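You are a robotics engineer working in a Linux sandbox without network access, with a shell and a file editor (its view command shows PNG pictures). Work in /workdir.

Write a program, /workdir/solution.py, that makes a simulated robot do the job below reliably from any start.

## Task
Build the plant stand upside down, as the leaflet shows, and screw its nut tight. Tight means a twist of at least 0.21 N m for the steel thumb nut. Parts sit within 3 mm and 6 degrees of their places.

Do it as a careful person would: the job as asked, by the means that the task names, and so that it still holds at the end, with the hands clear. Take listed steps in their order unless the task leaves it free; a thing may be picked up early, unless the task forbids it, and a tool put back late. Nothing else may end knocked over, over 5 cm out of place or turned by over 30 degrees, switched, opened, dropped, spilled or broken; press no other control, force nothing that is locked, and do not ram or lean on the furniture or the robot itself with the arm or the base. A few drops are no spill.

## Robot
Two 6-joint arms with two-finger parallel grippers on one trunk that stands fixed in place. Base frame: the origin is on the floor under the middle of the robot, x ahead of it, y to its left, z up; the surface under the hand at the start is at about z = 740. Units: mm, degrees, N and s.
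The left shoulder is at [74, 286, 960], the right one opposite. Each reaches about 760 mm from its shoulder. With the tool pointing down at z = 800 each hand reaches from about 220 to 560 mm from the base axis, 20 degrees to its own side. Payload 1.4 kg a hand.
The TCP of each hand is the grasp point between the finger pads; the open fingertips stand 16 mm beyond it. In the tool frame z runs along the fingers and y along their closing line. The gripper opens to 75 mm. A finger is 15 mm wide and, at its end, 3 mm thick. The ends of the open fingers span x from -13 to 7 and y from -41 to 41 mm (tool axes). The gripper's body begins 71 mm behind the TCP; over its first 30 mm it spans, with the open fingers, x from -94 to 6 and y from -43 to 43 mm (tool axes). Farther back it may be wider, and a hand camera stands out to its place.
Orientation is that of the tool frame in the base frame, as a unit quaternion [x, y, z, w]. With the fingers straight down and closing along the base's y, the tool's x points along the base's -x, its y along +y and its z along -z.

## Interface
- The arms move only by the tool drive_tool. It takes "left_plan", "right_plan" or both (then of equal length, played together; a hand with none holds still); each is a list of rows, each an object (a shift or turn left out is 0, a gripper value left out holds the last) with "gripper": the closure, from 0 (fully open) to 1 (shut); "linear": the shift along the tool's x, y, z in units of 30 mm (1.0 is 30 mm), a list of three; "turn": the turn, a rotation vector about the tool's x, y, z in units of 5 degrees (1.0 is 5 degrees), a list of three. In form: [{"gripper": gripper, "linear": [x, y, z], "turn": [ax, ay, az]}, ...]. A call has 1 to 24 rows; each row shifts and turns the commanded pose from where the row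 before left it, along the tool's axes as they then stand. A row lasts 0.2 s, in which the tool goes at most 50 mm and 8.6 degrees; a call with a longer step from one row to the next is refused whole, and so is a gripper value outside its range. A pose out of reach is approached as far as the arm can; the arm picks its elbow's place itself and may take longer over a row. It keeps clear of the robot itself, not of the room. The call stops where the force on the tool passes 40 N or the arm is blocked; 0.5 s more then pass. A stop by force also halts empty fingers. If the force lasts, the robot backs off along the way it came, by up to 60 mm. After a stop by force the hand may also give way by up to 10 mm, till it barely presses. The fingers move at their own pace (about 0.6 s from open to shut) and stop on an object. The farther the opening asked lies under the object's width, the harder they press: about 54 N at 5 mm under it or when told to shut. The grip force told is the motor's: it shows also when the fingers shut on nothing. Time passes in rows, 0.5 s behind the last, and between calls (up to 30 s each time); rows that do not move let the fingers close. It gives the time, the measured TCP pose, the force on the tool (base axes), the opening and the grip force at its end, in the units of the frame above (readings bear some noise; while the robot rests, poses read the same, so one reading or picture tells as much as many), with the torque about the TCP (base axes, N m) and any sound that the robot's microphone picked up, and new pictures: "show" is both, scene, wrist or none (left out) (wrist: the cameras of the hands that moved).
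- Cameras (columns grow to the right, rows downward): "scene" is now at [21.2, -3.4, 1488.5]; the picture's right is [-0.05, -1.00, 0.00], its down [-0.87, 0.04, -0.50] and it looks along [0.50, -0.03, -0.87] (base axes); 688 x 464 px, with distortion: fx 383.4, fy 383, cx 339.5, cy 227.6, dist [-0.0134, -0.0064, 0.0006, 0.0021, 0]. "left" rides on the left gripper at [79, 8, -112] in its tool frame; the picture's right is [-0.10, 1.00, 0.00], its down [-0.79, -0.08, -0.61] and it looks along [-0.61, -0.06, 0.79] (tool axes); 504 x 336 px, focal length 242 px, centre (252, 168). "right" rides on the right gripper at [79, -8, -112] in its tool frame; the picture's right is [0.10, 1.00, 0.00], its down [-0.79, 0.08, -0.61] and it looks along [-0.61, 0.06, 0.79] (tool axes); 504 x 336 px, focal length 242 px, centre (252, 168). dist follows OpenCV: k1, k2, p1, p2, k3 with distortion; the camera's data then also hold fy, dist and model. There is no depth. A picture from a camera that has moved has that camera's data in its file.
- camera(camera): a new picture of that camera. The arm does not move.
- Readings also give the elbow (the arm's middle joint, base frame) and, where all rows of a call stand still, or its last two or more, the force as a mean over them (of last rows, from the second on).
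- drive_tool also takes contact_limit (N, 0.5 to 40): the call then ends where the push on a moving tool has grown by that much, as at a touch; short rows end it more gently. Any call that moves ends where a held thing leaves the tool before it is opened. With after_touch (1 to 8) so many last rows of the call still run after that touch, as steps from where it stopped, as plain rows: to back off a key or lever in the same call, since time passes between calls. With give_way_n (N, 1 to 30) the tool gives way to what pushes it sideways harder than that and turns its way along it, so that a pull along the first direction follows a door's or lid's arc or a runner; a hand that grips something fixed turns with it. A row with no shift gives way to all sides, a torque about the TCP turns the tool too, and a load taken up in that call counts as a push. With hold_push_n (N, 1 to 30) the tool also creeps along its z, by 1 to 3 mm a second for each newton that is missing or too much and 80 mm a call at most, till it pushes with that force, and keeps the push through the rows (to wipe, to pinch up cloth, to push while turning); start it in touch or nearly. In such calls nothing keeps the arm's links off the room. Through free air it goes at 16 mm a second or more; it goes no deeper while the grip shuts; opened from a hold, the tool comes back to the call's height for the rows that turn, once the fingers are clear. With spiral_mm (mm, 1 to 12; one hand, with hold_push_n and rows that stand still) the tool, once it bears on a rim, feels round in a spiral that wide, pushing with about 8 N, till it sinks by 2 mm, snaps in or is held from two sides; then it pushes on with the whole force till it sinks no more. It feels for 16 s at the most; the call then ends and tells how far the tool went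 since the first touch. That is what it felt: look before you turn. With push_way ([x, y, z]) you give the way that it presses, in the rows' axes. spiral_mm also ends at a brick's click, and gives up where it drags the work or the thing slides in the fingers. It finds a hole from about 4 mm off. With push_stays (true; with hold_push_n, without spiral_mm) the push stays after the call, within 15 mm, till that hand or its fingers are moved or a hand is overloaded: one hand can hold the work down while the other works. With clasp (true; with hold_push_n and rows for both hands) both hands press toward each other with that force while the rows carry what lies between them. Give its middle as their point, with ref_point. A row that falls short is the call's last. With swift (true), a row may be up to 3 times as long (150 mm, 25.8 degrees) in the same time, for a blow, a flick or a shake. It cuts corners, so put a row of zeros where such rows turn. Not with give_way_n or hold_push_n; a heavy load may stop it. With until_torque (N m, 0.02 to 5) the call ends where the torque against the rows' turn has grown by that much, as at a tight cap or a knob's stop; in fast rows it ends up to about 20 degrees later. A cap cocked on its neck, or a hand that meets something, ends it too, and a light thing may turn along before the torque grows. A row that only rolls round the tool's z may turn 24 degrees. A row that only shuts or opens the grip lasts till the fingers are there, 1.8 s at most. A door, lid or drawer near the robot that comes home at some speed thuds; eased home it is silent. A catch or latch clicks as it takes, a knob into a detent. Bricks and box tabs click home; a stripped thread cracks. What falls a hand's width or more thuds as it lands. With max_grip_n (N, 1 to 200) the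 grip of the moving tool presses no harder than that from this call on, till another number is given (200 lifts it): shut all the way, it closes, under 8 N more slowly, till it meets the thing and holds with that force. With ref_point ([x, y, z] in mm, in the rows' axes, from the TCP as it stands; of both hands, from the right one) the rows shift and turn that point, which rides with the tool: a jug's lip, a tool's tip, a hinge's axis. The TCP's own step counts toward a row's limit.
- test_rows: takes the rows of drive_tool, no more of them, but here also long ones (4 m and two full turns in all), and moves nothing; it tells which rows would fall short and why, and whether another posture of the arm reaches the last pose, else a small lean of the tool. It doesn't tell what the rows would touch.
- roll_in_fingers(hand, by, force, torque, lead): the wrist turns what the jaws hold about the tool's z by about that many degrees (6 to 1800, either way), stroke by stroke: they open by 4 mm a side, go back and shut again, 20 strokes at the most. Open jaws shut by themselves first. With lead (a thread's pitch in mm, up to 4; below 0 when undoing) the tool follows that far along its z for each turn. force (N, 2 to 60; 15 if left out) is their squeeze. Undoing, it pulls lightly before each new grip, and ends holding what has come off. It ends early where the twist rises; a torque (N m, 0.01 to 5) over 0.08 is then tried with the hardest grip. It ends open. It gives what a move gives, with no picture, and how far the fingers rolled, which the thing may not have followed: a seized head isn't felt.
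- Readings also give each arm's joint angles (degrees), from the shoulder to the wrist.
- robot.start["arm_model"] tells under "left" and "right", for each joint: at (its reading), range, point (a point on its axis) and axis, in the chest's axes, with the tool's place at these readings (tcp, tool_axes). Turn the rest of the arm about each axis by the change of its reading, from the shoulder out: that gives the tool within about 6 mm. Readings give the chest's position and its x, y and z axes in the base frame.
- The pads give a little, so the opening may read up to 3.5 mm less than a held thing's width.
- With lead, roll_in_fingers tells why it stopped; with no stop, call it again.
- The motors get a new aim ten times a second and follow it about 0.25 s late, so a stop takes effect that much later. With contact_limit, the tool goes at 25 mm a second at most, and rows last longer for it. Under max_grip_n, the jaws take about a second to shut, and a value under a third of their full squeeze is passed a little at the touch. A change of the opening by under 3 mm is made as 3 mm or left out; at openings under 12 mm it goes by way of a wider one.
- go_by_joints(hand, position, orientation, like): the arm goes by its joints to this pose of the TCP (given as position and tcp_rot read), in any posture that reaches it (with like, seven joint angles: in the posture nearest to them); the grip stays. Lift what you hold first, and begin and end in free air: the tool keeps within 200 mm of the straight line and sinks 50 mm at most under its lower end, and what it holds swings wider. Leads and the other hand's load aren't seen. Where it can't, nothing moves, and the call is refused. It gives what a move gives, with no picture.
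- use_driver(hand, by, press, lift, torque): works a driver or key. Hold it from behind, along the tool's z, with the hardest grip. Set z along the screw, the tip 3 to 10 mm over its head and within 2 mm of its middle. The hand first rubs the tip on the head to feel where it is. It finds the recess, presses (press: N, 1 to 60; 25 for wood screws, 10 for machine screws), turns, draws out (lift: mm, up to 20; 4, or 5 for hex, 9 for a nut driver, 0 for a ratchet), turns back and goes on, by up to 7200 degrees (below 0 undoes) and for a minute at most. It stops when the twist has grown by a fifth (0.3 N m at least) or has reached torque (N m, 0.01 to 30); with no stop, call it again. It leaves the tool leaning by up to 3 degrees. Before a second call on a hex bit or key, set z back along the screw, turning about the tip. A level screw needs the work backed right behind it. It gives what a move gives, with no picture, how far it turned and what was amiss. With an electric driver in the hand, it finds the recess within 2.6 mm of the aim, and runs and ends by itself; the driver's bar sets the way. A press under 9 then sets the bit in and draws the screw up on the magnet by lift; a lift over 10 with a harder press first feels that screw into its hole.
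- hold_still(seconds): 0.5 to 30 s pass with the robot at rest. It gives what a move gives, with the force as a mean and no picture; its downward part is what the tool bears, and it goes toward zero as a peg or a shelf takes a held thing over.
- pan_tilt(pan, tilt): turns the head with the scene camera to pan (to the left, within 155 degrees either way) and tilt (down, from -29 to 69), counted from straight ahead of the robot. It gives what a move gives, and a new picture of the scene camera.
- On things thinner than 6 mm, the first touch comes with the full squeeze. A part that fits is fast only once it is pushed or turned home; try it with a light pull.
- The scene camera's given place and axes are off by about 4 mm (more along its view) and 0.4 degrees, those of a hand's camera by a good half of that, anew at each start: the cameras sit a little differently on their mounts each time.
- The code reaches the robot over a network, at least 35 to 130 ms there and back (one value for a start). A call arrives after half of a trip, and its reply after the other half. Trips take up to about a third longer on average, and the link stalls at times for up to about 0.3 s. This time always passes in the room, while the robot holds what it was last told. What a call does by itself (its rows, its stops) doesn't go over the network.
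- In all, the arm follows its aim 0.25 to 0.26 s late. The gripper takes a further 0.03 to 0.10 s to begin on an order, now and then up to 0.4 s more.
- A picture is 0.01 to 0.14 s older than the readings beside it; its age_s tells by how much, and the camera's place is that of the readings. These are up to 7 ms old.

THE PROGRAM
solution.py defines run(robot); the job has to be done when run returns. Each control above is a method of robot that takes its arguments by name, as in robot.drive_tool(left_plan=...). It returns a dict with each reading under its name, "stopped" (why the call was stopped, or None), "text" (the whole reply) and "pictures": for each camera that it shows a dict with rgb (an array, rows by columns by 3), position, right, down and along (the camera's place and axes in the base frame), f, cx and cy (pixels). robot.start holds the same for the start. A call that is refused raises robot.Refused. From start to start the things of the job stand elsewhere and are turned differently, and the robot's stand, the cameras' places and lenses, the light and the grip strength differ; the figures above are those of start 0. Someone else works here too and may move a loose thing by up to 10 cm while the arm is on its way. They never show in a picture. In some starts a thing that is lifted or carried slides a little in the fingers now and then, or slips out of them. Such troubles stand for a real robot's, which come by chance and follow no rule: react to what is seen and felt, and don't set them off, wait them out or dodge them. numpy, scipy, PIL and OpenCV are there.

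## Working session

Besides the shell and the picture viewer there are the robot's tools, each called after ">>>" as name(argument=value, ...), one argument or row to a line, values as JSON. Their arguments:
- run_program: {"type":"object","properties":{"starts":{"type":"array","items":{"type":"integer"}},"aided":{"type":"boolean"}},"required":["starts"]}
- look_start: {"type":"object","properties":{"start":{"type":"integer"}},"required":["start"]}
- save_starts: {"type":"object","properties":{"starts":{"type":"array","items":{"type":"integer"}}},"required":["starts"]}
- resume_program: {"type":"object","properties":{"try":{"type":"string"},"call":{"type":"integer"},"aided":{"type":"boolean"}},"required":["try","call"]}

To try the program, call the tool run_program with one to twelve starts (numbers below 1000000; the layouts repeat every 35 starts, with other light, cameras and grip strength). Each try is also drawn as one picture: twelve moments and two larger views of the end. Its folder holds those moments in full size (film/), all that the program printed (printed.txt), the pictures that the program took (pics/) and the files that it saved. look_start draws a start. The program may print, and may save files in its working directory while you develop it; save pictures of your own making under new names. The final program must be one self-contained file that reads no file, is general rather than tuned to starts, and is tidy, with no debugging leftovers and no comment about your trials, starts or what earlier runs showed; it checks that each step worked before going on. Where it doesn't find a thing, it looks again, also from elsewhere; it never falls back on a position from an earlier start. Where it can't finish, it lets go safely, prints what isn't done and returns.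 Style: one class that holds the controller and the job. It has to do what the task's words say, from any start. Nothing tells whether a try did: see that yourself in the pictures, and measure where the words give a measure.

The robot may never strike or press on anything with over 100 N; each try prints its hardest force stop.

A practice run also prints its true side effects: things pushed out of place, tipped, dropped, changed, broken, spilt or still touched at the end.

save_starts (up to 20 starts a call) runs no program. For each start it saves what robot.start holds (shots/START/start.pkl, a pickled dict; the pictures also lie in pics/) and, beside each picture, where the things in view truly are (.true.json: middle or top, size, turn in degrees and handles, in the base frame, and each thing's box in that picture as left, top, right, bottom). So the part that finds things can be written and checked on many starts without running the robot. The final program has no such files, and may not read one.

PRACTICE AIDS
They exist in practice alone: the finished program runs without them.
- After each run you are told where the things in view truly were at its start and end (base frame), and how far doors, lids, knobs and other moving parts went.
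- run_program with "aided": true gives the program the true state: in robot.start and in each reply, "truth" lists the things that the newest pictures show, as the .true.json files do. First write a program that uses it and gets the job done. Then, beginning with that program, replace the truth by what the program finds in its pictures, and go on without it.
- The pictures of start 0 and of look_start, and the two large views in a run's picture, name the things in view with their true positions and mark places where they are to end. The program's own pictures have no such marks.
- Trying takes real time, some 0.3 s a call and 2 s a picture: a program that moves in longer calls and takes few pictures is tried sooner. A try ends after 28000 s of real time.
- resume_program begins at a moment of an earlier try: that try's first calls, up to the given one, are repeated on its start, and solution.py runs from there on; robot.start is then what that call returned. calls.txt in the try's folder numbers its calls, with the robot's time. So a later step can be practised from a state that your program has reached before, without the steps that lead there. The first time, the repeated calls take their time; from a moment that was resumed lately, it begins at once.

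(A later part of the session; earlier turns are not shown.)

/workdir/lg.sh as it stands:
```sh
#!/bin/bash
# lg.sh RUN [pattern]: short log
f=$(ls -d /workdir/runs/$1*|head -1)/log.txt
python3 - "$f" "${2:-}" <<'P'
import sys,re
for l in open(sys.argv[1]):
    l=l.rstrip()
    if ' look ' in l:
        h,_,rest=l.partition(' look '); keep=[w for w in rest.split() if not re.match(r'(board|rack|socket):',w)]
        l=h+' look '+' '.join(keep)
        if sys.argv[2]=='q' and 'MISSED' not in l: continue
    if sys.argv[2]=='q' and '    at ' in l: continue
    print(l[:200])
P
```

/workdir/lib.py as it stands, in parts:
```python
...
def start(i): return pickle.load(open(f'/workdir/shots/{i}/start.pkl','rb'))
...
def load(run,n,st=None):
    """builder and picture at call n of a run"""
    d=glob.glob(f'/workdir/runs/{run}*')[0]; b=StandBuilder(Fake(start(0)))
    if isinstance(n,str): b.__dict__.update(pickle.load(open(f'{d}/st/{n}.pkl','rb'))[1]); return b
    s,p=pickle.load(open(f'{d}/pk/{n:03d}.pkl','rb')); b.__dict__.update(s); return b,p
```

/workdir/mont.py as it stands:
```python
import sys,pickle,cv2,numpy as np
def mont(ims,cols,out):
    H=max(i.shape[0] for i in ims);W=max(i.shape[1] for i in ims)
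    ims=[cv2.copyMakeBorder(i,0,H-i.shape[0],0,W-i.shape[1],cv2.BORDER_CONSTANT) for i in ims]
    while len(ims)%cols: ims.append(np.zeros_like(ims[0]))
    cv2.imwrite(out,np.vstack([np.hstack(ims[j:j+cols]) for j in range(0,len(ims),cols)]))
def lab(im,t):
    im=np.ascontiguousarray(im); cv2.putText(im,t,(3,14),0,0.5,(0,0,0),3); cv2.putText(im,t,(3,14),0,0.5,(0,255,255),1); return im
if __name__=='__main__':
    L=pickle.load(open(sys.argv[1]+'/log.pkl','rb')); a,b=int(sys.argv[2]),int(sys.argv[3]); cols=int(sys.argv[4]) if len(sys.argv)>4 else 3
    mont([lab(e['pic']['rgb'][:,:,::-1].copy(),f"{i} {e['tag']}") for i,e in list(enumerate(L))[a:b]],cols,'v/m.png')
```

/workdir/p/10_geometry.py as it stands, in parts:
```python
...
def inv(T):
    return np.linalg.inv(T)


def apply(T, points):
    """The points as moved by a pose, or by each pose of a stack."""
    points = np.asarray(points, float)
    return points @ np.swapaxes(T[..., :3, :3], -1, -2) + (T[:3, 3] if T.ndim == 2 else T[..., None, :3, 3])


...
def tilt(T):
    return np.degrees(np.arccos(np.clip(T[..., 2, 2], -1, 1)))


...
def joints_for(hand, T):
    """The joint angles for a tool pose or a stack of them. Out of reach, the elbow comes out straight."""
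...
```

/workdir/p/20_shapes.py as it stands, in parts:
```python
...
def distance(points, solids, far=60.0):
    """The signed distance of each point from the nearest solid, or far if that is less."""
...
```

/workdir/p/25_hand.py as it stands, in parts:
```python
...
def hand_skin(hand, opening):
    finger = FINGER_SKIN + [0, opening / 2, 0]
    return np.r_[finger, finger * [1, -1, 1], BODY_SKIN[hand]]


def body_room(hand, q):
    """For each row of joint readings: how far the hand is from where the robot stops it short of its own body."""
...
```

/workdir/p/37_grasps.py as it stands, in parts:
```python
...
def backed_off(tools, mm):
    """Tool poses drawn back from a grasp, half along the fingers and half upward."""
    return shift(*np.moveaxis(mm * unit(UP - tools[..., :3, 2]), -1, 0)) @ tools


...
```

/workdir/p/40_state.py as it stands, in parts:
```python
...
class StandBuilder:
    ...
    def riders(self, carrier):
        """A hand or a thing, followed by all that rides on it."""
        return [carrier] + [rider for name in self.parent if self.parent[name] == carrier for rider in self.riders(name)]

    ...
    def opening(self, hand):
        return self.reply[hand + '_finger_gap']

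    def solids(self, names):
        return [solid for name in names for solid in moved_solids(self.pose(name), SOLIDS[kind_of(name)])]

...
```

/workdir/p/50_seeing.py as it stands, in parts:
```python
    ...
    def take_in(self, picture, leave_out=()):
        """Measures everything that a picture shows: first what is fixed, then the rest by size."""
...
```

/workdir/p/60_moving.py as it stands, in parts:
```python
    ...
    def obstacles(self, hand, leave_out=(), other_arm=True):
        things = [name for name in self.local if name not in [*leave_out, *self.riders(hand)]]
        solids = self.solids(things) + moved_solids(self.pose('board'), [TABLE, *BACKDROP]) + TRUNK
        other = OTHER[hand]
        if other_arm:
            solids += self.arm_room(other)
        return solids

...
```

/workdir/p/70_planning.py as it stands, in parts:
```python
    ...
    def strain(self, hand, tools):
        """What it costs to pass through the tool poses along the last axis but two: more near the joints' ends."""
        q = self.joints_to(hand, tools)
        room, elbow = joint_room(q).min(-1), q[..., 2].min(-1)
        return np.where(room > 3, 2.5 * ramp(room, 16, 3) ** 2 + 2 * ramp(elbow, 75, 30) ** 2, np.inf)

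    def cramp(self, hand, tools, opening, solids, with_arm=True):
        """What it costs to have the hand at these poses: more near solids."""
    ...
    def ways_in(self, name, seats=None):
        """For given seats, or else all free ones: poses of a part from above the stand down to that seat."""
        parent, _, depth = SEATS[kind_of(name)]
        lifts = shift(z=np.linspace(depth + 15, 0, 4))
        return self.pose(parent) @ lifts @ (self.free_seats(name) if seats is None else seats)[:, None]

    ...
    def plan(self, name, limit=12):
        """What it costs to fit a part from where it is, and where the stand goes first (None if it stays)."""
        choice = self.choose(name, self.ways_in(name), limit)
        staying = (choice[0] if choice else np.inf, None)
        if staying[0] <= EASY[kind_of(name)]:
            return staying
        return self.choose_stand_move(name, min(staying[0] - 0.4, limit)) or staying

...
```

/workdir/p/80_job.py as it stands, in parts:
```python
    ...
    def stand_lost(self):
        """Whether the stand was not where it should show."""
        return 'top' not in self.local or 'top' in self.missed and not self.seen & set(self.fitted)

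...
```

```bash
cd /workdir; export OMP_NUM_THREADS=1 OPENBLAS_NUM_THREADS=1; grep "\[185\]" runs/032_start109/log.txt; cat > k5.py <<'E'
from lib import *
def sends(run):
    f=open(glob.glob(f'/workdir/runs/{run}*')[0]+'/sends.pkl','rb'); out=[]
    while True:
        try: out.append(pickle.load(f))
        except EOFError: return out
if __name__=='__main__':
    for s in sends(sys.argv[1]):
        if int(sys.argv[3])<=s['n']<=int(sys.argv[4]) and s['hand'][0]==sys.argv[2][0]:
            print(s['n'],s['ok'],'q',s['q'].round(1),'want',s['want'].round(1),'aim',joints_for(s['hand'],s['aim']).round(1),s['gap'],s['F'])
E
python k5.py 032_start109 l 150 203; python - <<'E'
from lib import *
b,p=load('032_start109',187); print(b.reply['left_joint angles'] if 'left_joint angles' in b.reply else b.reply.keys(), b.joints['left'], b.wanted['left'], body_room('left',b.joints['left'][None]))
E
./lg.sh 032_start102 | sed -n '8,60p' | cut -c1-170
```

```text
   [185] drive_tool: left hand out of reach, approached as far as the arm can: row 21 (row 21: the arm can't take that pose from this posture; short by 8.0 mm and 3.0 degrees)
150 True q [29.5 26.2 82.4 53.8 87.6  1.4] want [29.3 26.5 82.5 53.6 87.6  1.4] aim [29.4 26.7 82.6 53.4 87.3  1.2] 33.7 [1.2, 0.6, 1.1]
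152 True q [29.7 27.3 84.2 50.9 87.6  1.5] want [29.3 27.4 84.4 50.8 87.6  1.4] aim [29.4 27.7 84.6 50.6 87.3  1.3] 33.7 [4.3, -2.5, 0.6]
153 True q [29.6 27.3 84.4 50.8 87.6  1.5] want [29.3 27.4 84.4 50.8 87.6  1.4] aim [29.3 27.7 84.7 50.5 87.3  1.3] 33.7 [-0.5, 0.1, 1.3]
154 True q [29.5 27.2 84.9 50.5 87.5  1.4] want [29.3 27.4 84.4 50.8 87.6  1.4] aim [29.2 27.7 84.7 50.6 87.3  1.3] 33.7 [-2.6, 1.9, 0.7]
155 True q [29.5 27.2 84.9 50.5 87.5  1.4] want [29.3 27.4 84.4 50.8 87.6  1.4] aim [29.2 27.7 84.5 50.7 87.3  1.3] 33.7 [0.5, 0.5, 0.1]
156 True q [29.5 27.2 84.9 50.5 87.5  1.4] want [29.3 27.4 84.4 50.8 87.6  1.4] aim [29.2 27.8 84.3 50.8 87.3  1.3] 33.7 [-1.0, 0.3, 0.1]
157 True q [29.5 27.3 84.8 50.6 87.9  1.5] want [29.3 27.4 84.4 50.8 87.6  1.4] aim [29.2 27.8 84.3 50.8 87.3  1.3] 6.9 [0.8, 0.6, -0.7]
158 True q [29.5 27.6 84.2 51.  87.6  1.4] want [29.3 27.4 84.4 50.8 87.6  1.4] aim [29.2 26.7 83.3 50.1 87.1  1.4] 6.9 [-9.0, 5.8, -5.5]
159 True q [29.4 27.6 82.8 53.1 87.5  1.4] want [29.2 27.6 82.7 52.8 87.5  1.3] aim [29.  26.8 81.1 52.5 86.9  1.1] 6.9 [-2.6, 0.6, -6.8]
160 True q [ 40.2   8.9 107.7  46.5  88.7   5.3] want [ 39.9   8.8 107.9  46.2  88.8   4.7] aim [ 39.7   7.9 106.7  45.4  88.7   4.9] 6.9 [2.0, -1.1, -3.2]
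161 True q [ 40.1   8.9 107.7  46.5  88.7   5.2] want [ 39.9   8.8 107.9  46.2  88.8   4.7] aim [ 39.7   7.9 106.7  45.3  88.8   4.6] 6.9 [0.5, -0.1, -4.7]
162 True q [ 40.5   9.  109.2  44.7  89.2   5.3] want [ 40.5   8.9 109.6  44.4  89.2   5.5] aim [ 40.3   9.  109.3  43.9  89.6   5.2] 6.9 [0.3, 0.1, 2.2]
163 True q [ 40.6   9.  109.   44.8  89.4   5.2] want [ 40.5   9.  109.2  44.7  89.2   5.3] aim [ 40.2   9.2 108.6  44.8  89.6   4.7] 6.9 [4.3, -2.2, 1.1]
164 True q [ 40.4   9.1 109.   44.8  89.2   5.3] want [ 40.5   9.  109.2  44.7  89.2   5.3] aim [ 40.2   9.2 108.6  44.8  89.6   4.7] 33.7 [-0.5, 1.3, -0.7]
165 True q [ 40.5   5.8 102.8  53.8  89.6   5.1] want [ 40.5   5.8 102.6  54.5  89.3   5.3] aim [ 40.2   5.8 102.   54.6  89.6   4.7] 33.7 [-1.0, 1.4, -1.6]
180 True q [-51.8  10.6  86.2  85.6  89.1   3.2] want [-51.5  10.7  85.9  86.1  89.1   3.4] aim [-52.2  11.2  85.2  86.4  89.    2.8] 33.7 [-0.9, -2.3, -0.8]
184 True q [-52.   10.5  86.2  85.5  88.9   3.1] want [-51.5  10.7  85.9  86.1  89.1   3.4] aim [-52.2  11.2  85.2  86.4  89.    2.8] 74.9 [-0.3, -0.1, -0.3]
185 False q [ -83.   -34.6  103.9  212.8   23.  -153.4] want [ -83.   -34.6  103.9  212.8   23.  -153.4] aim [ -83.4  -34.4  103.3  213.    23.  -153.7] 74.9 [0.8, 2.3, -1.1]
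[97.3, -57.1, 0.0, 101.4, 33.8, 157.6, 25.7] [ -82.96  -34.65  103.94  212.75   23.05 -153.36] [ -82.96  -34.65  103.94  212.75   23.05 -153.36] [13.86]
[5 16s] look left doubt 1.9 top:0.57/67/2 plate:0.90/80/0
[8 23s] look left doubt 1.0 top:0.56/220/3 cleat:0.53/141/4 WIDE-cleat:0.53/141/2 pillar:0.76/24/0 leg1:0.25/27/0 leg2:0.01/13/0 plate:0.86/75/4 MISSED rack
[11 30s] look left doubt 0.8 top:0.74/113/5 pillar:0.83/72/1 plate:0.78/81/3 MISSED rack
[14 39s] look right doubt 3.9 top:0.56/268/2 cleat:0.35/45/0 WIDE-cleat:0.37/43/0 leg1:0.64/114/2 leg2:0.61/115/1 plate:0.73/37/1 MISSED cleat
[18 47s] look right doubt 2.5 top:0.63/25/1 leg1:0.53/135/5 WIDE-leg1:0.53/135/1 leg2:0.59/123/4 leg3:0.64/107/2 leg4:0.78/96/1 MISSED cleat
[22 54s] look right doubt 1.0 top:0.29/232/1 WIDE-top:0.29/231/1 cleat:0.03/133/0 WIDE-cleat:0.05/134/2 leg1:0.79/136/1 leg2:0.74/114/2 leg3:0.66/137/1 leg4:0.56/126/0 pl
[23 57s] MARK begun
[24 57s] look scene top:0.66/214/0 cleat:0.56/70/0 pillar:0.84/115/0 leg3:0.53/31/0 leg4:0.53/58/0 WIDE-leg4:0.53/58/0 plate:0.85/52/0
[24 57s] find nut False
[26 60s] look right doubt 0.8 leg1:0.52/87/1 WIDE-leg1:0.53/87/0 leg2:0.58/87/3 leg3:0.53/35/9 plate:0.81/84/2
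[26 60s] find top True [ 267.9 -403.4  753.4] yaw 43 tilt 0 top:0.66/402/0
[28 66s] look right doubt 0.8 top:0.59/213/8
[28 66s] find cleat True [ 199.3 -228.6  752.2] yaw -41 tilt 0 cleat:0.89/263/0
[28 66s] take cleat right lean 0 [24.  0. 19.]
[32 73s] look right doubt 0.7 top:0.50/154/5 WIDE-top:0.51/156/0 cleat:0.92/211/0 MISSED rack
[35 74s] look right doubt 0.6 top:0.53/105/2 WIDE-top:0.53/106/0 cleat:0.86/254/1 MISSED rack
[39 78s]  took True gap 43.2 [ 0.3 -0.   0.8  0.  -0.1 -0. ]
[42 80s] SLID cleat right [ -1.6   0.1   3.   -1.3 -14.3  -0.2]
[42 80s] look right doubt 0.6 top:0.44/143/1 WIDE-top:0.44/144/2 cleat:0.41/257/33 cleat:0.78/230/1 MISSED rack
[42 80s] MARK cleat_held
[42 80s] move part cleat [ 204.6 -231.2  790.5] -> [ 366.6 -143.9  751.9] [0. 0. 1.]
[45 100s] look right doubt 0.5 cleat:0.90/231/13 pillar:0.78/261/9 plate:0.91/110/3 MISSED rack
[51 108s] look right doubt 0.5 cleat:0.96/228/2 pillar:0.79/248/4 plate:0.90/110/0 MISSED rack
[54 111s] look right doubt 0.5 MISSED rack
[54 111s] find cleat True [ 365.9 -145.   752.3] yaw 0 tilt 1 cleat:0.97/270/0
[54 111s] take cleat right lean 5 [12.9  0.  19.7]
[57 117s] look right doubt 0.4 cleat:0.97/227/0 pillar:0.84/249/2 plate:0.91/102/1 MISSED rack
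[59 118s] look right doubt 0.4 cleat:0.93/267/3 pillar:0.78/171/1 plate:0.86/63/1 MISSED rack
[61 121s]  took True gap 43.5 [ 0.6 -0.   0.6  0.   0.2 -0. ]
[63 123s] look right doubt 0.4 cleat:0.88/252/1 pillar:0.85/319/2 plate:0.91/109/4 MISSED rack
[63 123s] MARK cleat_held
[63 123s] move part cleat [ 365.2 -145.6  801.5] -> [ 373.4 -137.1  751.8] [0. 0. 1.]
[65 138s] look right doubt 0.4 cleat:0.89/251/0 pillar:0.83/318/5 plate:0.92/89/0 MISSED rack
[71 145s] look right doubt 0.4 cleat:0.98/230/1 pillar:0.83/299/0 plate:0.92/87/2 MISSED rack
[74 148s] look right doubt 0.4 pillar:0.85/321/1 plate:0.87/101/2 MISSED rack
[74 148s] find cleat True [ 373.9 -137.2  752.1] yaw -0 tilt 0 cleat:0.97/195/0
[74 148s] take cleat right lean 5 [12.9  0.  19.7]
[77 153s] look right doubt 0.4 cleat:0.98/224/0 pillar:0.82/299/0 plate:0.91/94/1 MISSED rack
[79 154s] look right doubt 0.4 cleat:0.96/265/5 pillar:0.78/192/1 plate:0.87/53/0 MISSED rack
[81 157s]  took True gap 43.5 [ 0.5 -0.   0.6 -0.   0.1  0. ]
   [82] drive_tool: stopped in row 7 (right hand): the held thing left the tool; the commanded pose is now the measured one
[84 165s] look scene top:0.66/214/0 cleat:0.41/99/6 WIDE-cleat:0.60/99/2 pillar:0.84/116/0 leg3:0.57/31/0 leg4:0.55/58/0 WIDE-leg4:0.55/58/0 plate:0.86/52/0
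[84 165s] find nut True [ 328.4 -128.3  751.8] yaw -46 tilt 0 nut:0.53/13/0
[87 171s] look right doubt 0.5 pillar:0.82/193/0
[87 171s] find cleat True [ 376.7 -137.1  752.5] yaw 1 tilt 1 cleat:0.91/211/6
[87 171s] take cleat right lean 5 [12.9  0.  19.7]
[90 176s] look right doubt 0.4 cleat:0.97/230/0 pillar:0.81/280/1 plate:0.91/85/1
[92 178s] look right doubt 0.4 cleat:0.93/268/1 pillar:0.75/193/1 plate:0.88/43/1
[98 184s]  took True gap 43.5 [ 1.   0.   0.3  0.  -0.2  0. ]
[100 186s] look right doubt 0.4 cleat:0.88/250/2 pillar:0.84/375/2 plate:0.91/93/0
[100 186s] MARK cleat_held
[100 186s] move part cleat [ 377.1 -136.6  803.1] -> [ 342.8 -235.3  751.8] [0. 0. 1.]
[102 203s] look right doubt 0.4 top:0.51/125/1 WIDE-top:0.52/125/1 cleat:0.85/250/1 pillar:0.84/72/0 plate:0.88/56/1 nut:0.01/64/0 WIDE-nut:0.01/64/0 MISSED nut
```

```bash
cd /workdir; export OMP_NUM_THREADS=1 OPENBLAS_NUM_THREADS=1; cat z2.py; cat > r4.py <<'E'
from lib import *
def parts(b,n,verbose=True):
    h=b.parent[n]; G=inv(b.local[n]); print(n,'grasp',G[:3,3],'lean',180-tilt(G))
    stand=b.riders('top')
    for w in b.ways_in(n):
        tools=w@G; passed=np.r_[tools,backed_off(tools[-1:],30)]; P=hand_skin(h,b.opening(h)+12)
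        D={k:distance(apply(passed,P).reshape(-1,3),b.solids([k]),30).reshape(len(passed),-1) for k in stand}
        k=min(D,key=lambda k:D[k].min()); i,j=np.unravel_index(D[k].argmin(),D[k].shape)
        print(' strain',b.strain(h,tools),'nearest',k,D[k].min().round(1),'step',i,'pt',P[j],'cramp',b.cramp(h,passed,b.opening(h)+12,b.obstacles(h,stand,False)))
if __name__=='__main__':
  for run,n,name in (('032_start101',51,'cleat'),('032_start70',323,'leg4'),('032_start102',63,'cleat')):
    b,p=load(run,n); b.take_in(p); parts(b,name); print(b.plan(name)[0], b.stand_lost())
E
python r4.py
```

```text
from lib import *
# z2.py RUN NAME point(x,y,z) radius scale N... : zoom with and without overlay round a point of a part
run,name=sys.argv[1:3]; pt=eval(sys.argv[3]); r=int(sys.argv[4]); k=int(sys.argv[5]); A=[];B=[]
for n in sys.argv[6:]:
    b,p=load(run,int(n)); b.take_in(p); v=inv(b.eye(p['camera'])); c=project(p,apply(v@b.pose(name),pt)).astype(int)+80
    q=padded(p,80); bx=(c[0]-r,c[1]-r,c[0]+r,c[1]+r)
    outs=[outline(p,MESH[kind_of(m)],v@b.pose(m),b.screen(p,[m]),2)['pixels']+80 for m in b.local]
    A.append(lab(draw(q,[],bx,k,.6),n)); B.append(draw(q,outs,bx,k,.6))
mont(A+B,len(A),'v/m.png')
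cleat grasp [ 3.02 -0.17 19.65] lean 30.485006669499
 strain 0.4891641776588318 nearest top -0.2 step 3 pt [-11.   -31.25  16.  ] cramp 0.0
 strain inf nearest top -0.2 step 3 pt [-11.   -31.25  16.  ] cramp 0.0
inf False
leg4 grasp [18.98 -0.16 40.58] lean 27.65701348610233
 strain 0.03300928616577353 nearest leg1 -0.0 step 3 pt [  96.33   -7.43 -109.86] cramp 0.0
inf False
cleat grasp [12.52 -0.04 18.91] lean 5.291591756811528
 strain 0.0 nearest top 1.5 step 3 pt [-11.   -31.25  16.  ] cramp 0.0
 strain 0.0 nearest top 1.5 step 3 pt [-11.   -31.25  16.  ] cramp inf
inf False
```

```bash
cd /workdir; export OMP_NUM_THREADS=1 OPENBLAS_NUM_THREADS=1; ./lg.sh 032_start92 q | grep -A14 "plate_done" | cut -c1-140; python - <<'E'
import cv2,numpy as np
from mont import mont,lab
ims=[]
for r,n in (('75',439),('92',431),('79',100),('82',112),('102',24),('102',18)):
    ims.append(lab(cv2.resize(cv2.imread(f'runs/032_start{r}/ov/{n:03d}.jpg'),(756,504),interpolation=cv2.INTER_AREA),f'{r}:{n}'))
cv2.imwrite('v/m.png',np.vstack([np.hstack(ims[i:i+2]) for i in (0,2,4)]))
E
```

```text
[367 505s] MARK plate_done
[375 521s] find nut True [435.3 441.4 746.3] yaw 7 tilt 36 nut:0.74/27/1
[377 546s] find nut True [437.7 442.5 742.9] yaw -2 tilt 37 nut:0.81/63/1
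[379 570s] find nut True [437.  442.3 742.5] yaw 4 tilt 37 nut:0.77/64/0
[381 592s] find nut True [437.1 442.2 742.7] yaw 4 tilt 37 nut:0.77/63/0
[383 613s] find nut True [437.2 442.3 742.7] yaw 4 tilt 37 nut:0.73/65/0
[385 634s] find nut True [437.1 441.8 743.3] yaw 3 tilt 37 nut:0.74/64/0
[387 656s] find nut True [437.1 441.5 744.3] yaw 3 tilt 37 nut:0.78/65/0
[390 664s] find top True [380.1  -7.6 752.4] yaw 121 tilt 0 top:0.60/266/0 cleat:0.75/159/2 pillar:0.74/123/3 leg1:0.88/42/5 leg2:0.65/176/1
[390 664s] move stand [380.1  -7.6 752.4] 121 -> [380.1  -6.7 752.6] 136
[390 664s] take top right lean 20 [  0.9   3.3 167.4]
[400 681s]  took False gap 21.8
[400 681s]  stand at [380.6  -7.2 752.5] 121
[403 688s] look left doubt 0.5 MISSED top
[403 688s] find nut True [436.9 441.6 744.4] yaw 4 tilt 37 nut:0.78/64/0
```

View /workdir/v/m.png

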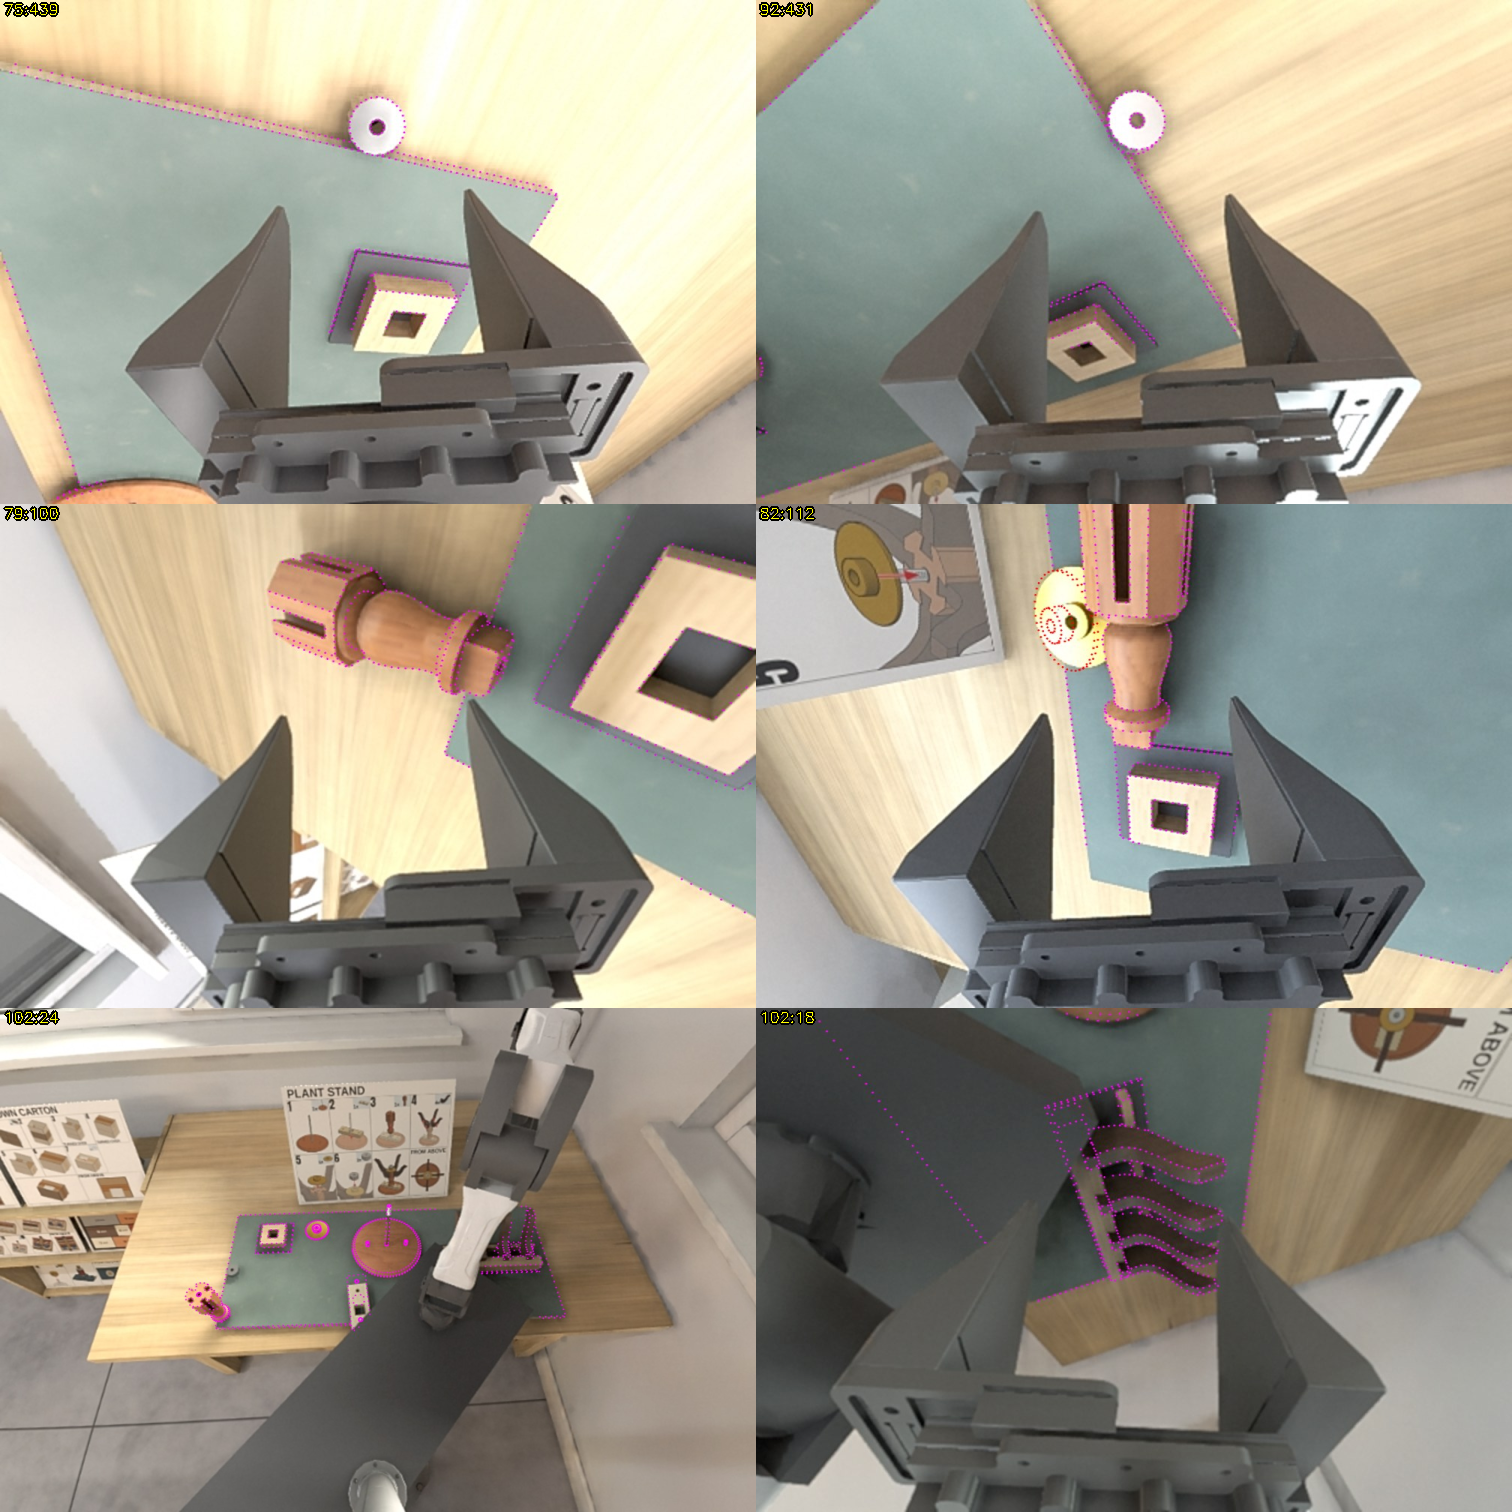

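```bash
cd /workdir; export OMP_NUM_THREADS=1 OPENBLAS_NUM_THREADS=1; grep "take leg\|rack:" runs/032_start76/log.txt | sed -E 's/ (board|socket|top|cleat|pillar|leg[1-4]|plate|nut|WIDE-[a-z0-9]+):[^ ]+//g' | awk '/take/ || /rack:0...\/[1-9][0-9][0-9]/' | cut -c1-70 | tail -32 | paste - - 
```

```text
[267 373s] look left doubt 0.4 rack:0.85/176/0 	[278 388s] look left doubt 0.5 rack:0.87/129/0 
[278 388s] take leg4 right lean 18 [19.9  0.  36.3]	[281 392s] look right doubt 0.4 rack:0.65/718/2 
[283 394s] look right doubt 0.3 rack:0.68/714/1 	[287 398s] look right doubt 0.4 rack:0.72/753/1 
[332 487s] look left doubt 0.4 rack:0.85/292/1 	[335 493s] look right doubt 0.4 rack:0.70/213/0 
[338 495s] look left doubt 0.4 rack:0.88/285/1 	[339 495s] look right doubt 0.4 rack:0.69/211/2 
[354 506s] look left doubt 0.4 rack:0.86/277/1 	[355 506s] look right doubt 0.3 rack:0.68/212/0 
[371 537s] look left doubt 0.4 rack:0.86/364/1 	[376 544s] look left doubt 0.4 rack:0.88/371/6 
[394 559s] look left doubt 0.4 rack:0.85/363/2 	[405 580s] look left doubt 0.3 rack:0.82/232/3 
[419 600s] look left doubt 0.3 rack:0.82/222/2 	[430 618s] look left doubt 0.3 rack:0.84/219/1 
[441 636s] look left doubt 0.3 rack:0.83/222/0 	[452 654s] look left doubt 0.3 rack:0.83/221/0 
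[463 672s] look left doubt 0.3 rack:0.82/215/0 	[475 691s] look left doubt 0.3 rack:0.83/218/1 
[486 709s] look left doubt 0.3 rack:0.83/216/2 	[497 727s] look left doubt 0.3 rack:0.83/213/3 
[509 746s] look left doubt 0.3 rack:0.84/216/1 	[520 764s] look left doubt 0.3 rack:0.84/212/0 
[531 783s] look left doubt 0.3 rack:0.82/210/1 	[542 801s] look left doubt 0.3 rack:0.83/212/5 
[560 826s] look left doubt 0.3 rack:0.84/208/1 	[580 852s] look left doubt 0.4 rack:0.82/119/2 MISSED socket
[596 868s] look left doubt 0.4 rack:0.93/184/1 	[601 881s] look scene  rack:0.90/406/0 
```

```bash
cd /workdir; export OMP_NUM_THREADS=1 OPENBLAS_NUM_THREADS=1; python z2.py 032_start76 rack "(-15,0,20)" 80 4 281 287 376
```

```text
(no output)
```

View /workdir/v/m.png

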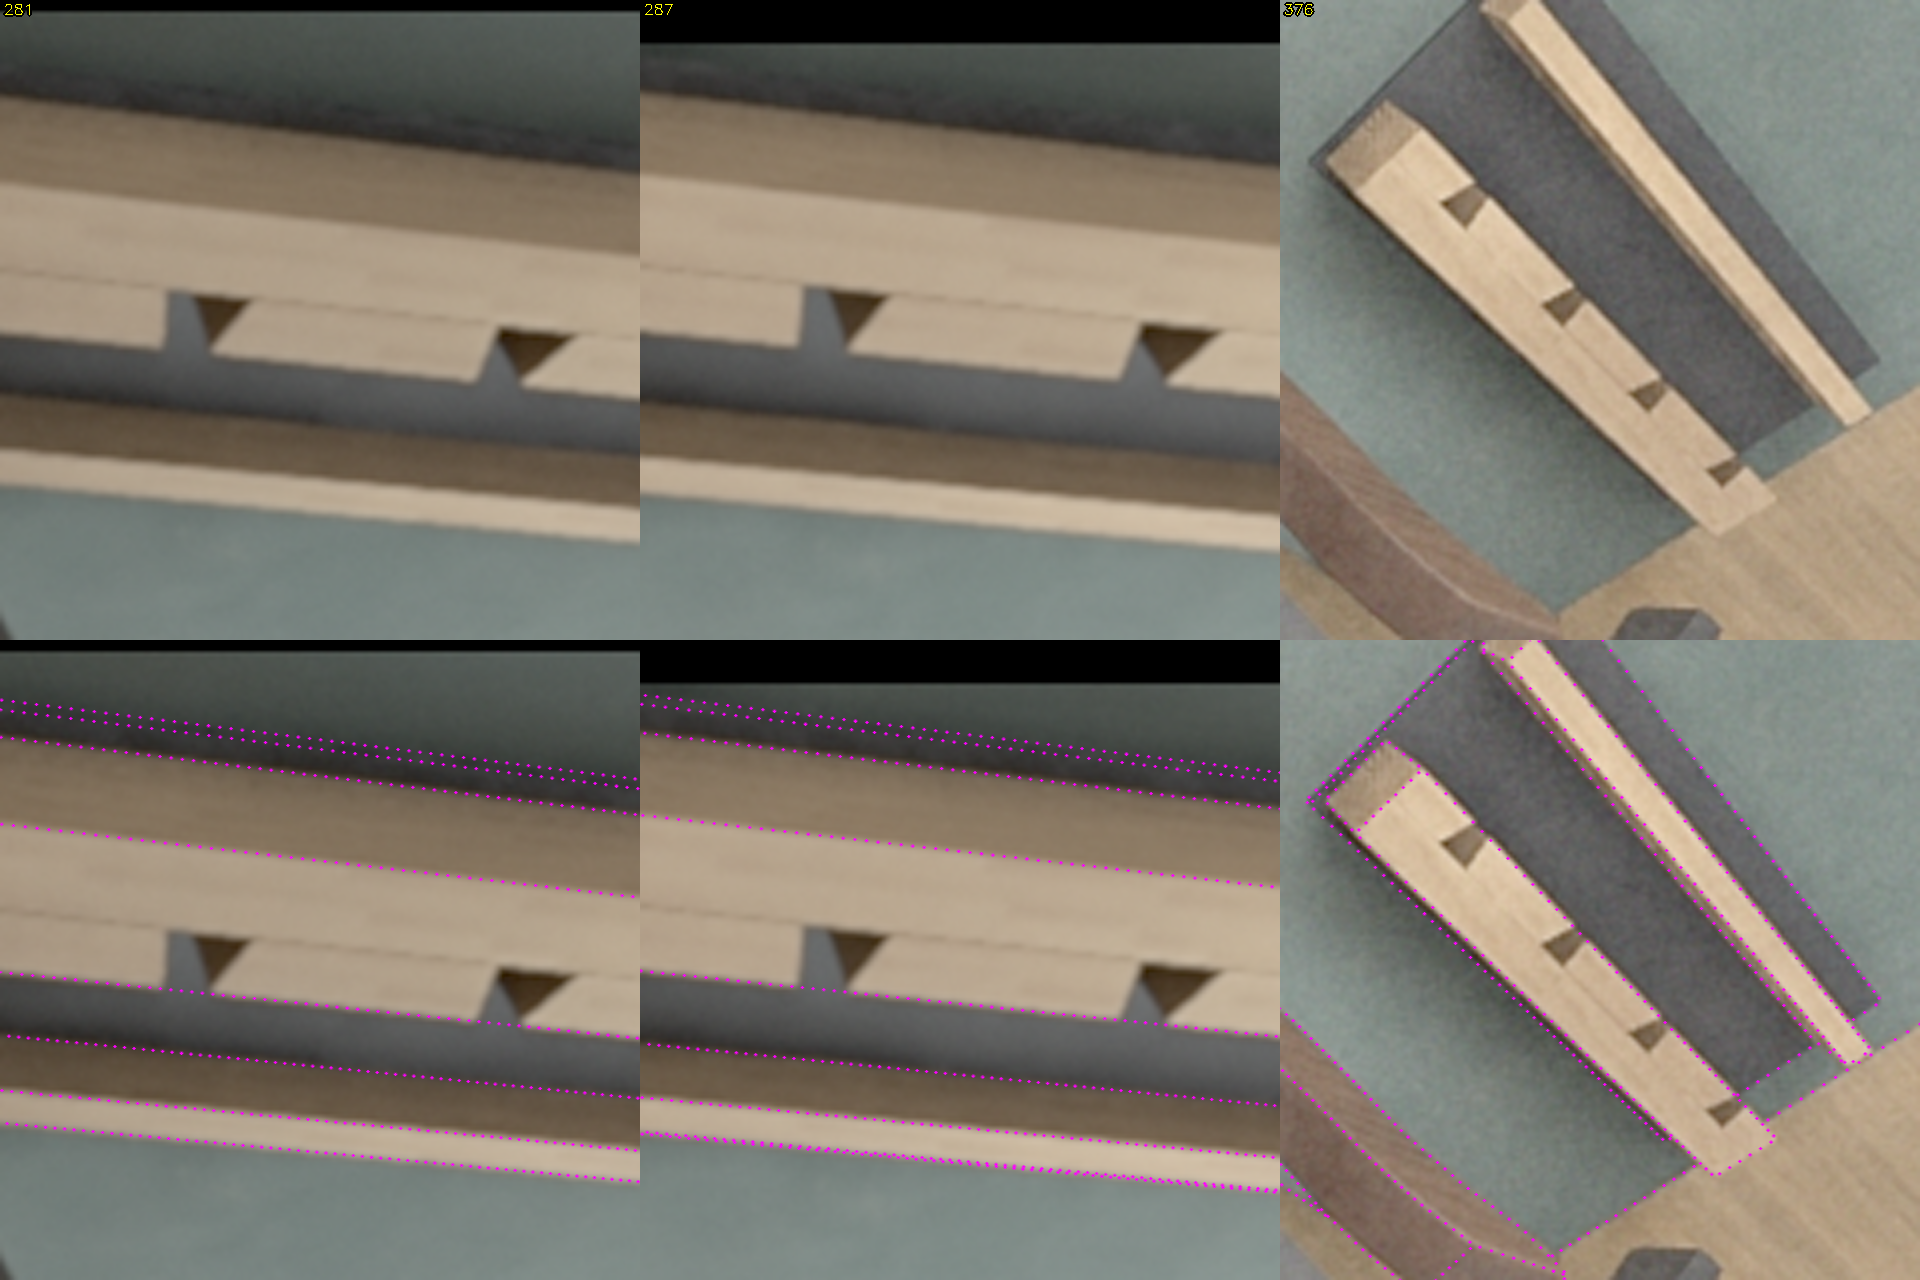

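```bash
cd /workdir; export OMP_NUM_THREADS=1 OPENBLAS_NUM_THREADS=1
F(){ ./lg.sh 032_start$1 | awk -F'[][ ]' -v a=$2 -v b=$3 '$2>=a && $2<=b' | grep -v MARK | sed -E "s/ (top|cleat|plate|nut|WIDE-(top|cleat|plate|nut)):[^ ]+//g" | cut -c1-190; }; F 75 140 160; echo; F 98 270 312; python z2.py 032_start98 leg3 "(20,0,30)" 110 2 274 278 280 281 288
```

```text
[142 195s] look right doubt 0.4 leg1:0.55/138/3 leg2:0.76/220/1 leg3:0.67/218/0 leg4:0.81/52/1
[145 204s] SLID leg1 right [ 1.5 -0.3  0.8  0.7  9.3  0.1]
[145 204s] look right doubt 0.6 pillar:0.89/95/4 leg1:0.65/113/2 leg1:0.64/110/1
[150 216s] SLID leg1 left [-1.6  0.7 -0.5 -1.  -7.4 -1. ]
[150 216s] look left doubt 0.6 pillar:0.84/218/3 leg1:0.49/140/9 leg1:0.85/108/1 leg2:0.89/59/0 leg3:0.76/27/0 leg4:0.79/17/0
[152 218s]    at [ 1.7  0.6  5.4 -0.1  0.3  0.5] want [0.6 0.2 6. ] push 0.0
[153 218s] SLID leg1 right [ 4.5 -0.7 13.1  1.6  6.9  1.2]
[153 218s] look right doubt 0.5 pillar:0.88/156/1 leg1:0.67/100/5 leg1:0.59/112/0
[154 218s] SLID leg1 left [ -2.6   0.4 -12.1  -1.   -5.1  -0.6]
[154 218s] look left doubt 0.5 pillar:0.82/221/1 leg1:0.42/140/8 leg1:0.82/109/2 leg2:0.89/59/0 leg3:0.78/27/0 leg4:0.75/17/0
[156 222s]    at [ 0.7 -0.3 -2.6 -0.4 -0.5 -0.1] want [ 0.5  0.1 -5. ] push 1.5
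[158 224s]    at [ -1.5   0.2 -11.3  -0.2   0.2   0.2] want [-0.1  0.6 -5.6] push 2.5
[158 224s] enter leg1 True
[160 226s]    at [ -0.2  -0.2 -17.3  -0.3  -0.1   0.1] want [  0.    0.1 -19.2] push 0.5

[270 405s] look right doubt 0.3 leg3:0.76/153/0 leg4:0.64/176/2
[272 408s]  took True gap 13.2 [-0.3  0.   0.4  0.   0.  -0. ]
[274 410s] SLID leg3 right [-0.4 -0.2 -1.3 -0.1 -1.5  0.3]
[274 410s] look right doubt 0.3 leg3:0.63/111/2 leg3:0.58/140/0 leg4:0.64/227/1
[278 422s] SLID leg3 right [-0.6 -0.   0.8  0.1 -0.1 -0. ]
[278 422s] look right doubt 0.5 pillar:0.79/100/3 leg1:0.72/137/13 leg3:0.73/141/0 leg3:0.73/139/0
[279 425s] TRAVEL FAILED left [197.7  18.6 971.2]
[279 425s] TRAVEL FAILED left [193.5  22.1 961. ]
[280 434s]    at [ 0.6 -2.   5.7 -0.2  0.1 -0.1] want [ 0.6 -0.   5.9] push 0.0
[281 434s] SLID leg3 right [ 1.6  0.1  1.4  0.3  3.7 -0.4]
[281 434s] look right doubt 0.5 pillar:0.86/129/7 leg1:0.69/170/6 leg3:0.71/132/0 leg3:0.73/120/1
[282 436s]    at [ 3.2 -0.4 -2.4 -0.4 -0.4  0.5] want [ 0.5  0.  -5. ] push 1.5
[283 439s]    at [ 2.9 -0.4 -2.4 -0.5 -0.4  0.4] want [-0.9  0.2 -5.4] push 2.5
[284 442s]    at [ 1.4  0.7 -1.9 -0.1 -0.4  0.3] want [-0.8  0.2 -5. ] push 1.5
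[285 444s]    at [ 1.4  0.3 -2.2 -0.2 -0.4  0.1] want [-1.3 -0.4 -4.9] push 2.5
[286 445s]    at [ 2.3 -0.1  7.2  0.  -0.3  0.2] want [0.6 0.  6. ] push 0.0
[287 445s] SLID leg3 right [ 2.  -0.   0.5  0.3  4.5 -0.4]
[287 445s] look right doubt 0.5 pillar:0.83/119/1 leg1:0.67/160/2 leg3:0.71/137/1 leg3:0.71/141/1
[288 448s]    at [ 0.1 -1.4 -1.6 -0.5 -0.2  0. ] want [-1.3 -0.5 -5. ] push 1.5
[289 451s]    at [-0.3 -1.3 -1.9 -0.5 -0.1 -0.1] want [-1.6  0.2 -4.6] push 2.5
[290 453s]    at [-1.2 -0.2 -1.8 -0.4 -0.1 -0.1] want [-1.6  0.2 -5. ] push 1.5
[291 456s]    at [-1.3 -0.3 -2.  -0.3 -0.  -0.3] want [-1.   0.2 -4.8] push 2.5
[292 457s]    at [-1.6 -0.5  5.7 -0.1  0.3 -0.2] want [ 0.5 -0.   6. ] push 0.0
[293 457s] SLID leg3 right [ 1.3 -0.2  1.8  0.3  4.2  0.2]
[293 457s] look right doubt 0.5 pillar:0.84/139/7 leg1:0.70/186/0 leg3:0.69/123/0 leg3:0.74/103/1
[294 460s]    at [-0.7  0.1 -2.6 -0.2 -0.1 -0.1] want [-0.9  0.2 -5. ] push 1.5
[295 463s]    at [-1.4 -0.3 -2.8 -0.4  0.1 -0.3] want [-0.4  0.2 -5.6] push 2.5
[296 465s]    at [-1.  -0.6 -2.6 -0.2  0.1 -0. ] want [-0.3  0.2 -5. ] push 1.5
[297 468s]    at [-0.9 -0.6 -2.8 -0.2  0.  -0.1] want [-0.1  0.3 -5.6] push 2.5
[297 468s] enter leg3 False
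[298 470s]    at [-0.6 -0.9 22.  -0.4  0.  -0.2] want [-0.7 -0.5 20. ] push 0.0
[299 471s]    at [-0.5  0.3 27.9  0.1  0.1 -0.1] want [ 0.  0. 28.] push 0.0
[300 471s] SLID leg3 right [ 0.3  0.3 -1.3 -0.2 -0.2 -0.6]
[300 471s] look right doubt 0.5 pillar:0.76/98/0 leg1:0.71/131/3 leg3:0.71/141/3 leg3:0.71/141/0
[302 479s] look left doubt 0.5 pillar:0.80/168/3 leg1:0.76/108/6 leg2:0.85/59/4 leg3:0.81/102/5 leg4:0.75/43/0
[304 481s]    at [ 0.5 -0.4  4.   0.   0.2 -0. ] want [ 0.5 -0.1  5.9] push 0.0
[305 481s] SLID leg3 right [2.4 0.  0.3 0.2 3.1 0.2]
[305 481s] look right doubt 0.4 pillar:0.84/140/3 leg1:0.70/178/1 leg3:0.76/115/2 leg3:0.75/167/1
[306 481s] look left doubt 0.5 pillar:0.76/151/1 leg1:0.76/108/1 leg2:0.86/60/1 leg3:0.77/98/9 leg4:0.76/43/0
[308 485s]    at [-0.2  0.7 -7.3  0.2 -0.1 -0.1] want [ 0.5 -0.  -5. ] push 1.5
[308 485s] enter leg3 True
[310 486s]    at [  0.3   0.7 -16.3   0.1  -0.3   0.1] want [  0.1  -0.  -15.3] push 0.5
[312 488s]    at [  0.3   0.3 -33.   -0.1  -0.4   0. ] want [  0.1  -0.  -32.8] push 0.5Traceback (most recent call last):
  File "/workdir/z2.py", line 5, in <module>
    b,p=load(run,int(n)); b.take_in(p); v=inv(b.eye(p['camera'])); c=project(p,apply(v@b.pose(name),pt)).astype(int)+80
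        ~~~~^^^^^^^^^^^^
  File "/workdir/lib.py", line 38, in load
    s,p=pickle.load(open(f'{d}/pk/{n:03d}.pkl','rb')); b.__dict__.update(s); return b,p
                    ~~~~^^^^^^^^^^^^^^^^^^^^^^^^^^^^
FileNotFoundError: [Errno 2] No such file or directory: '/workdir/runs/032_start98/pk/280.pkl'
```

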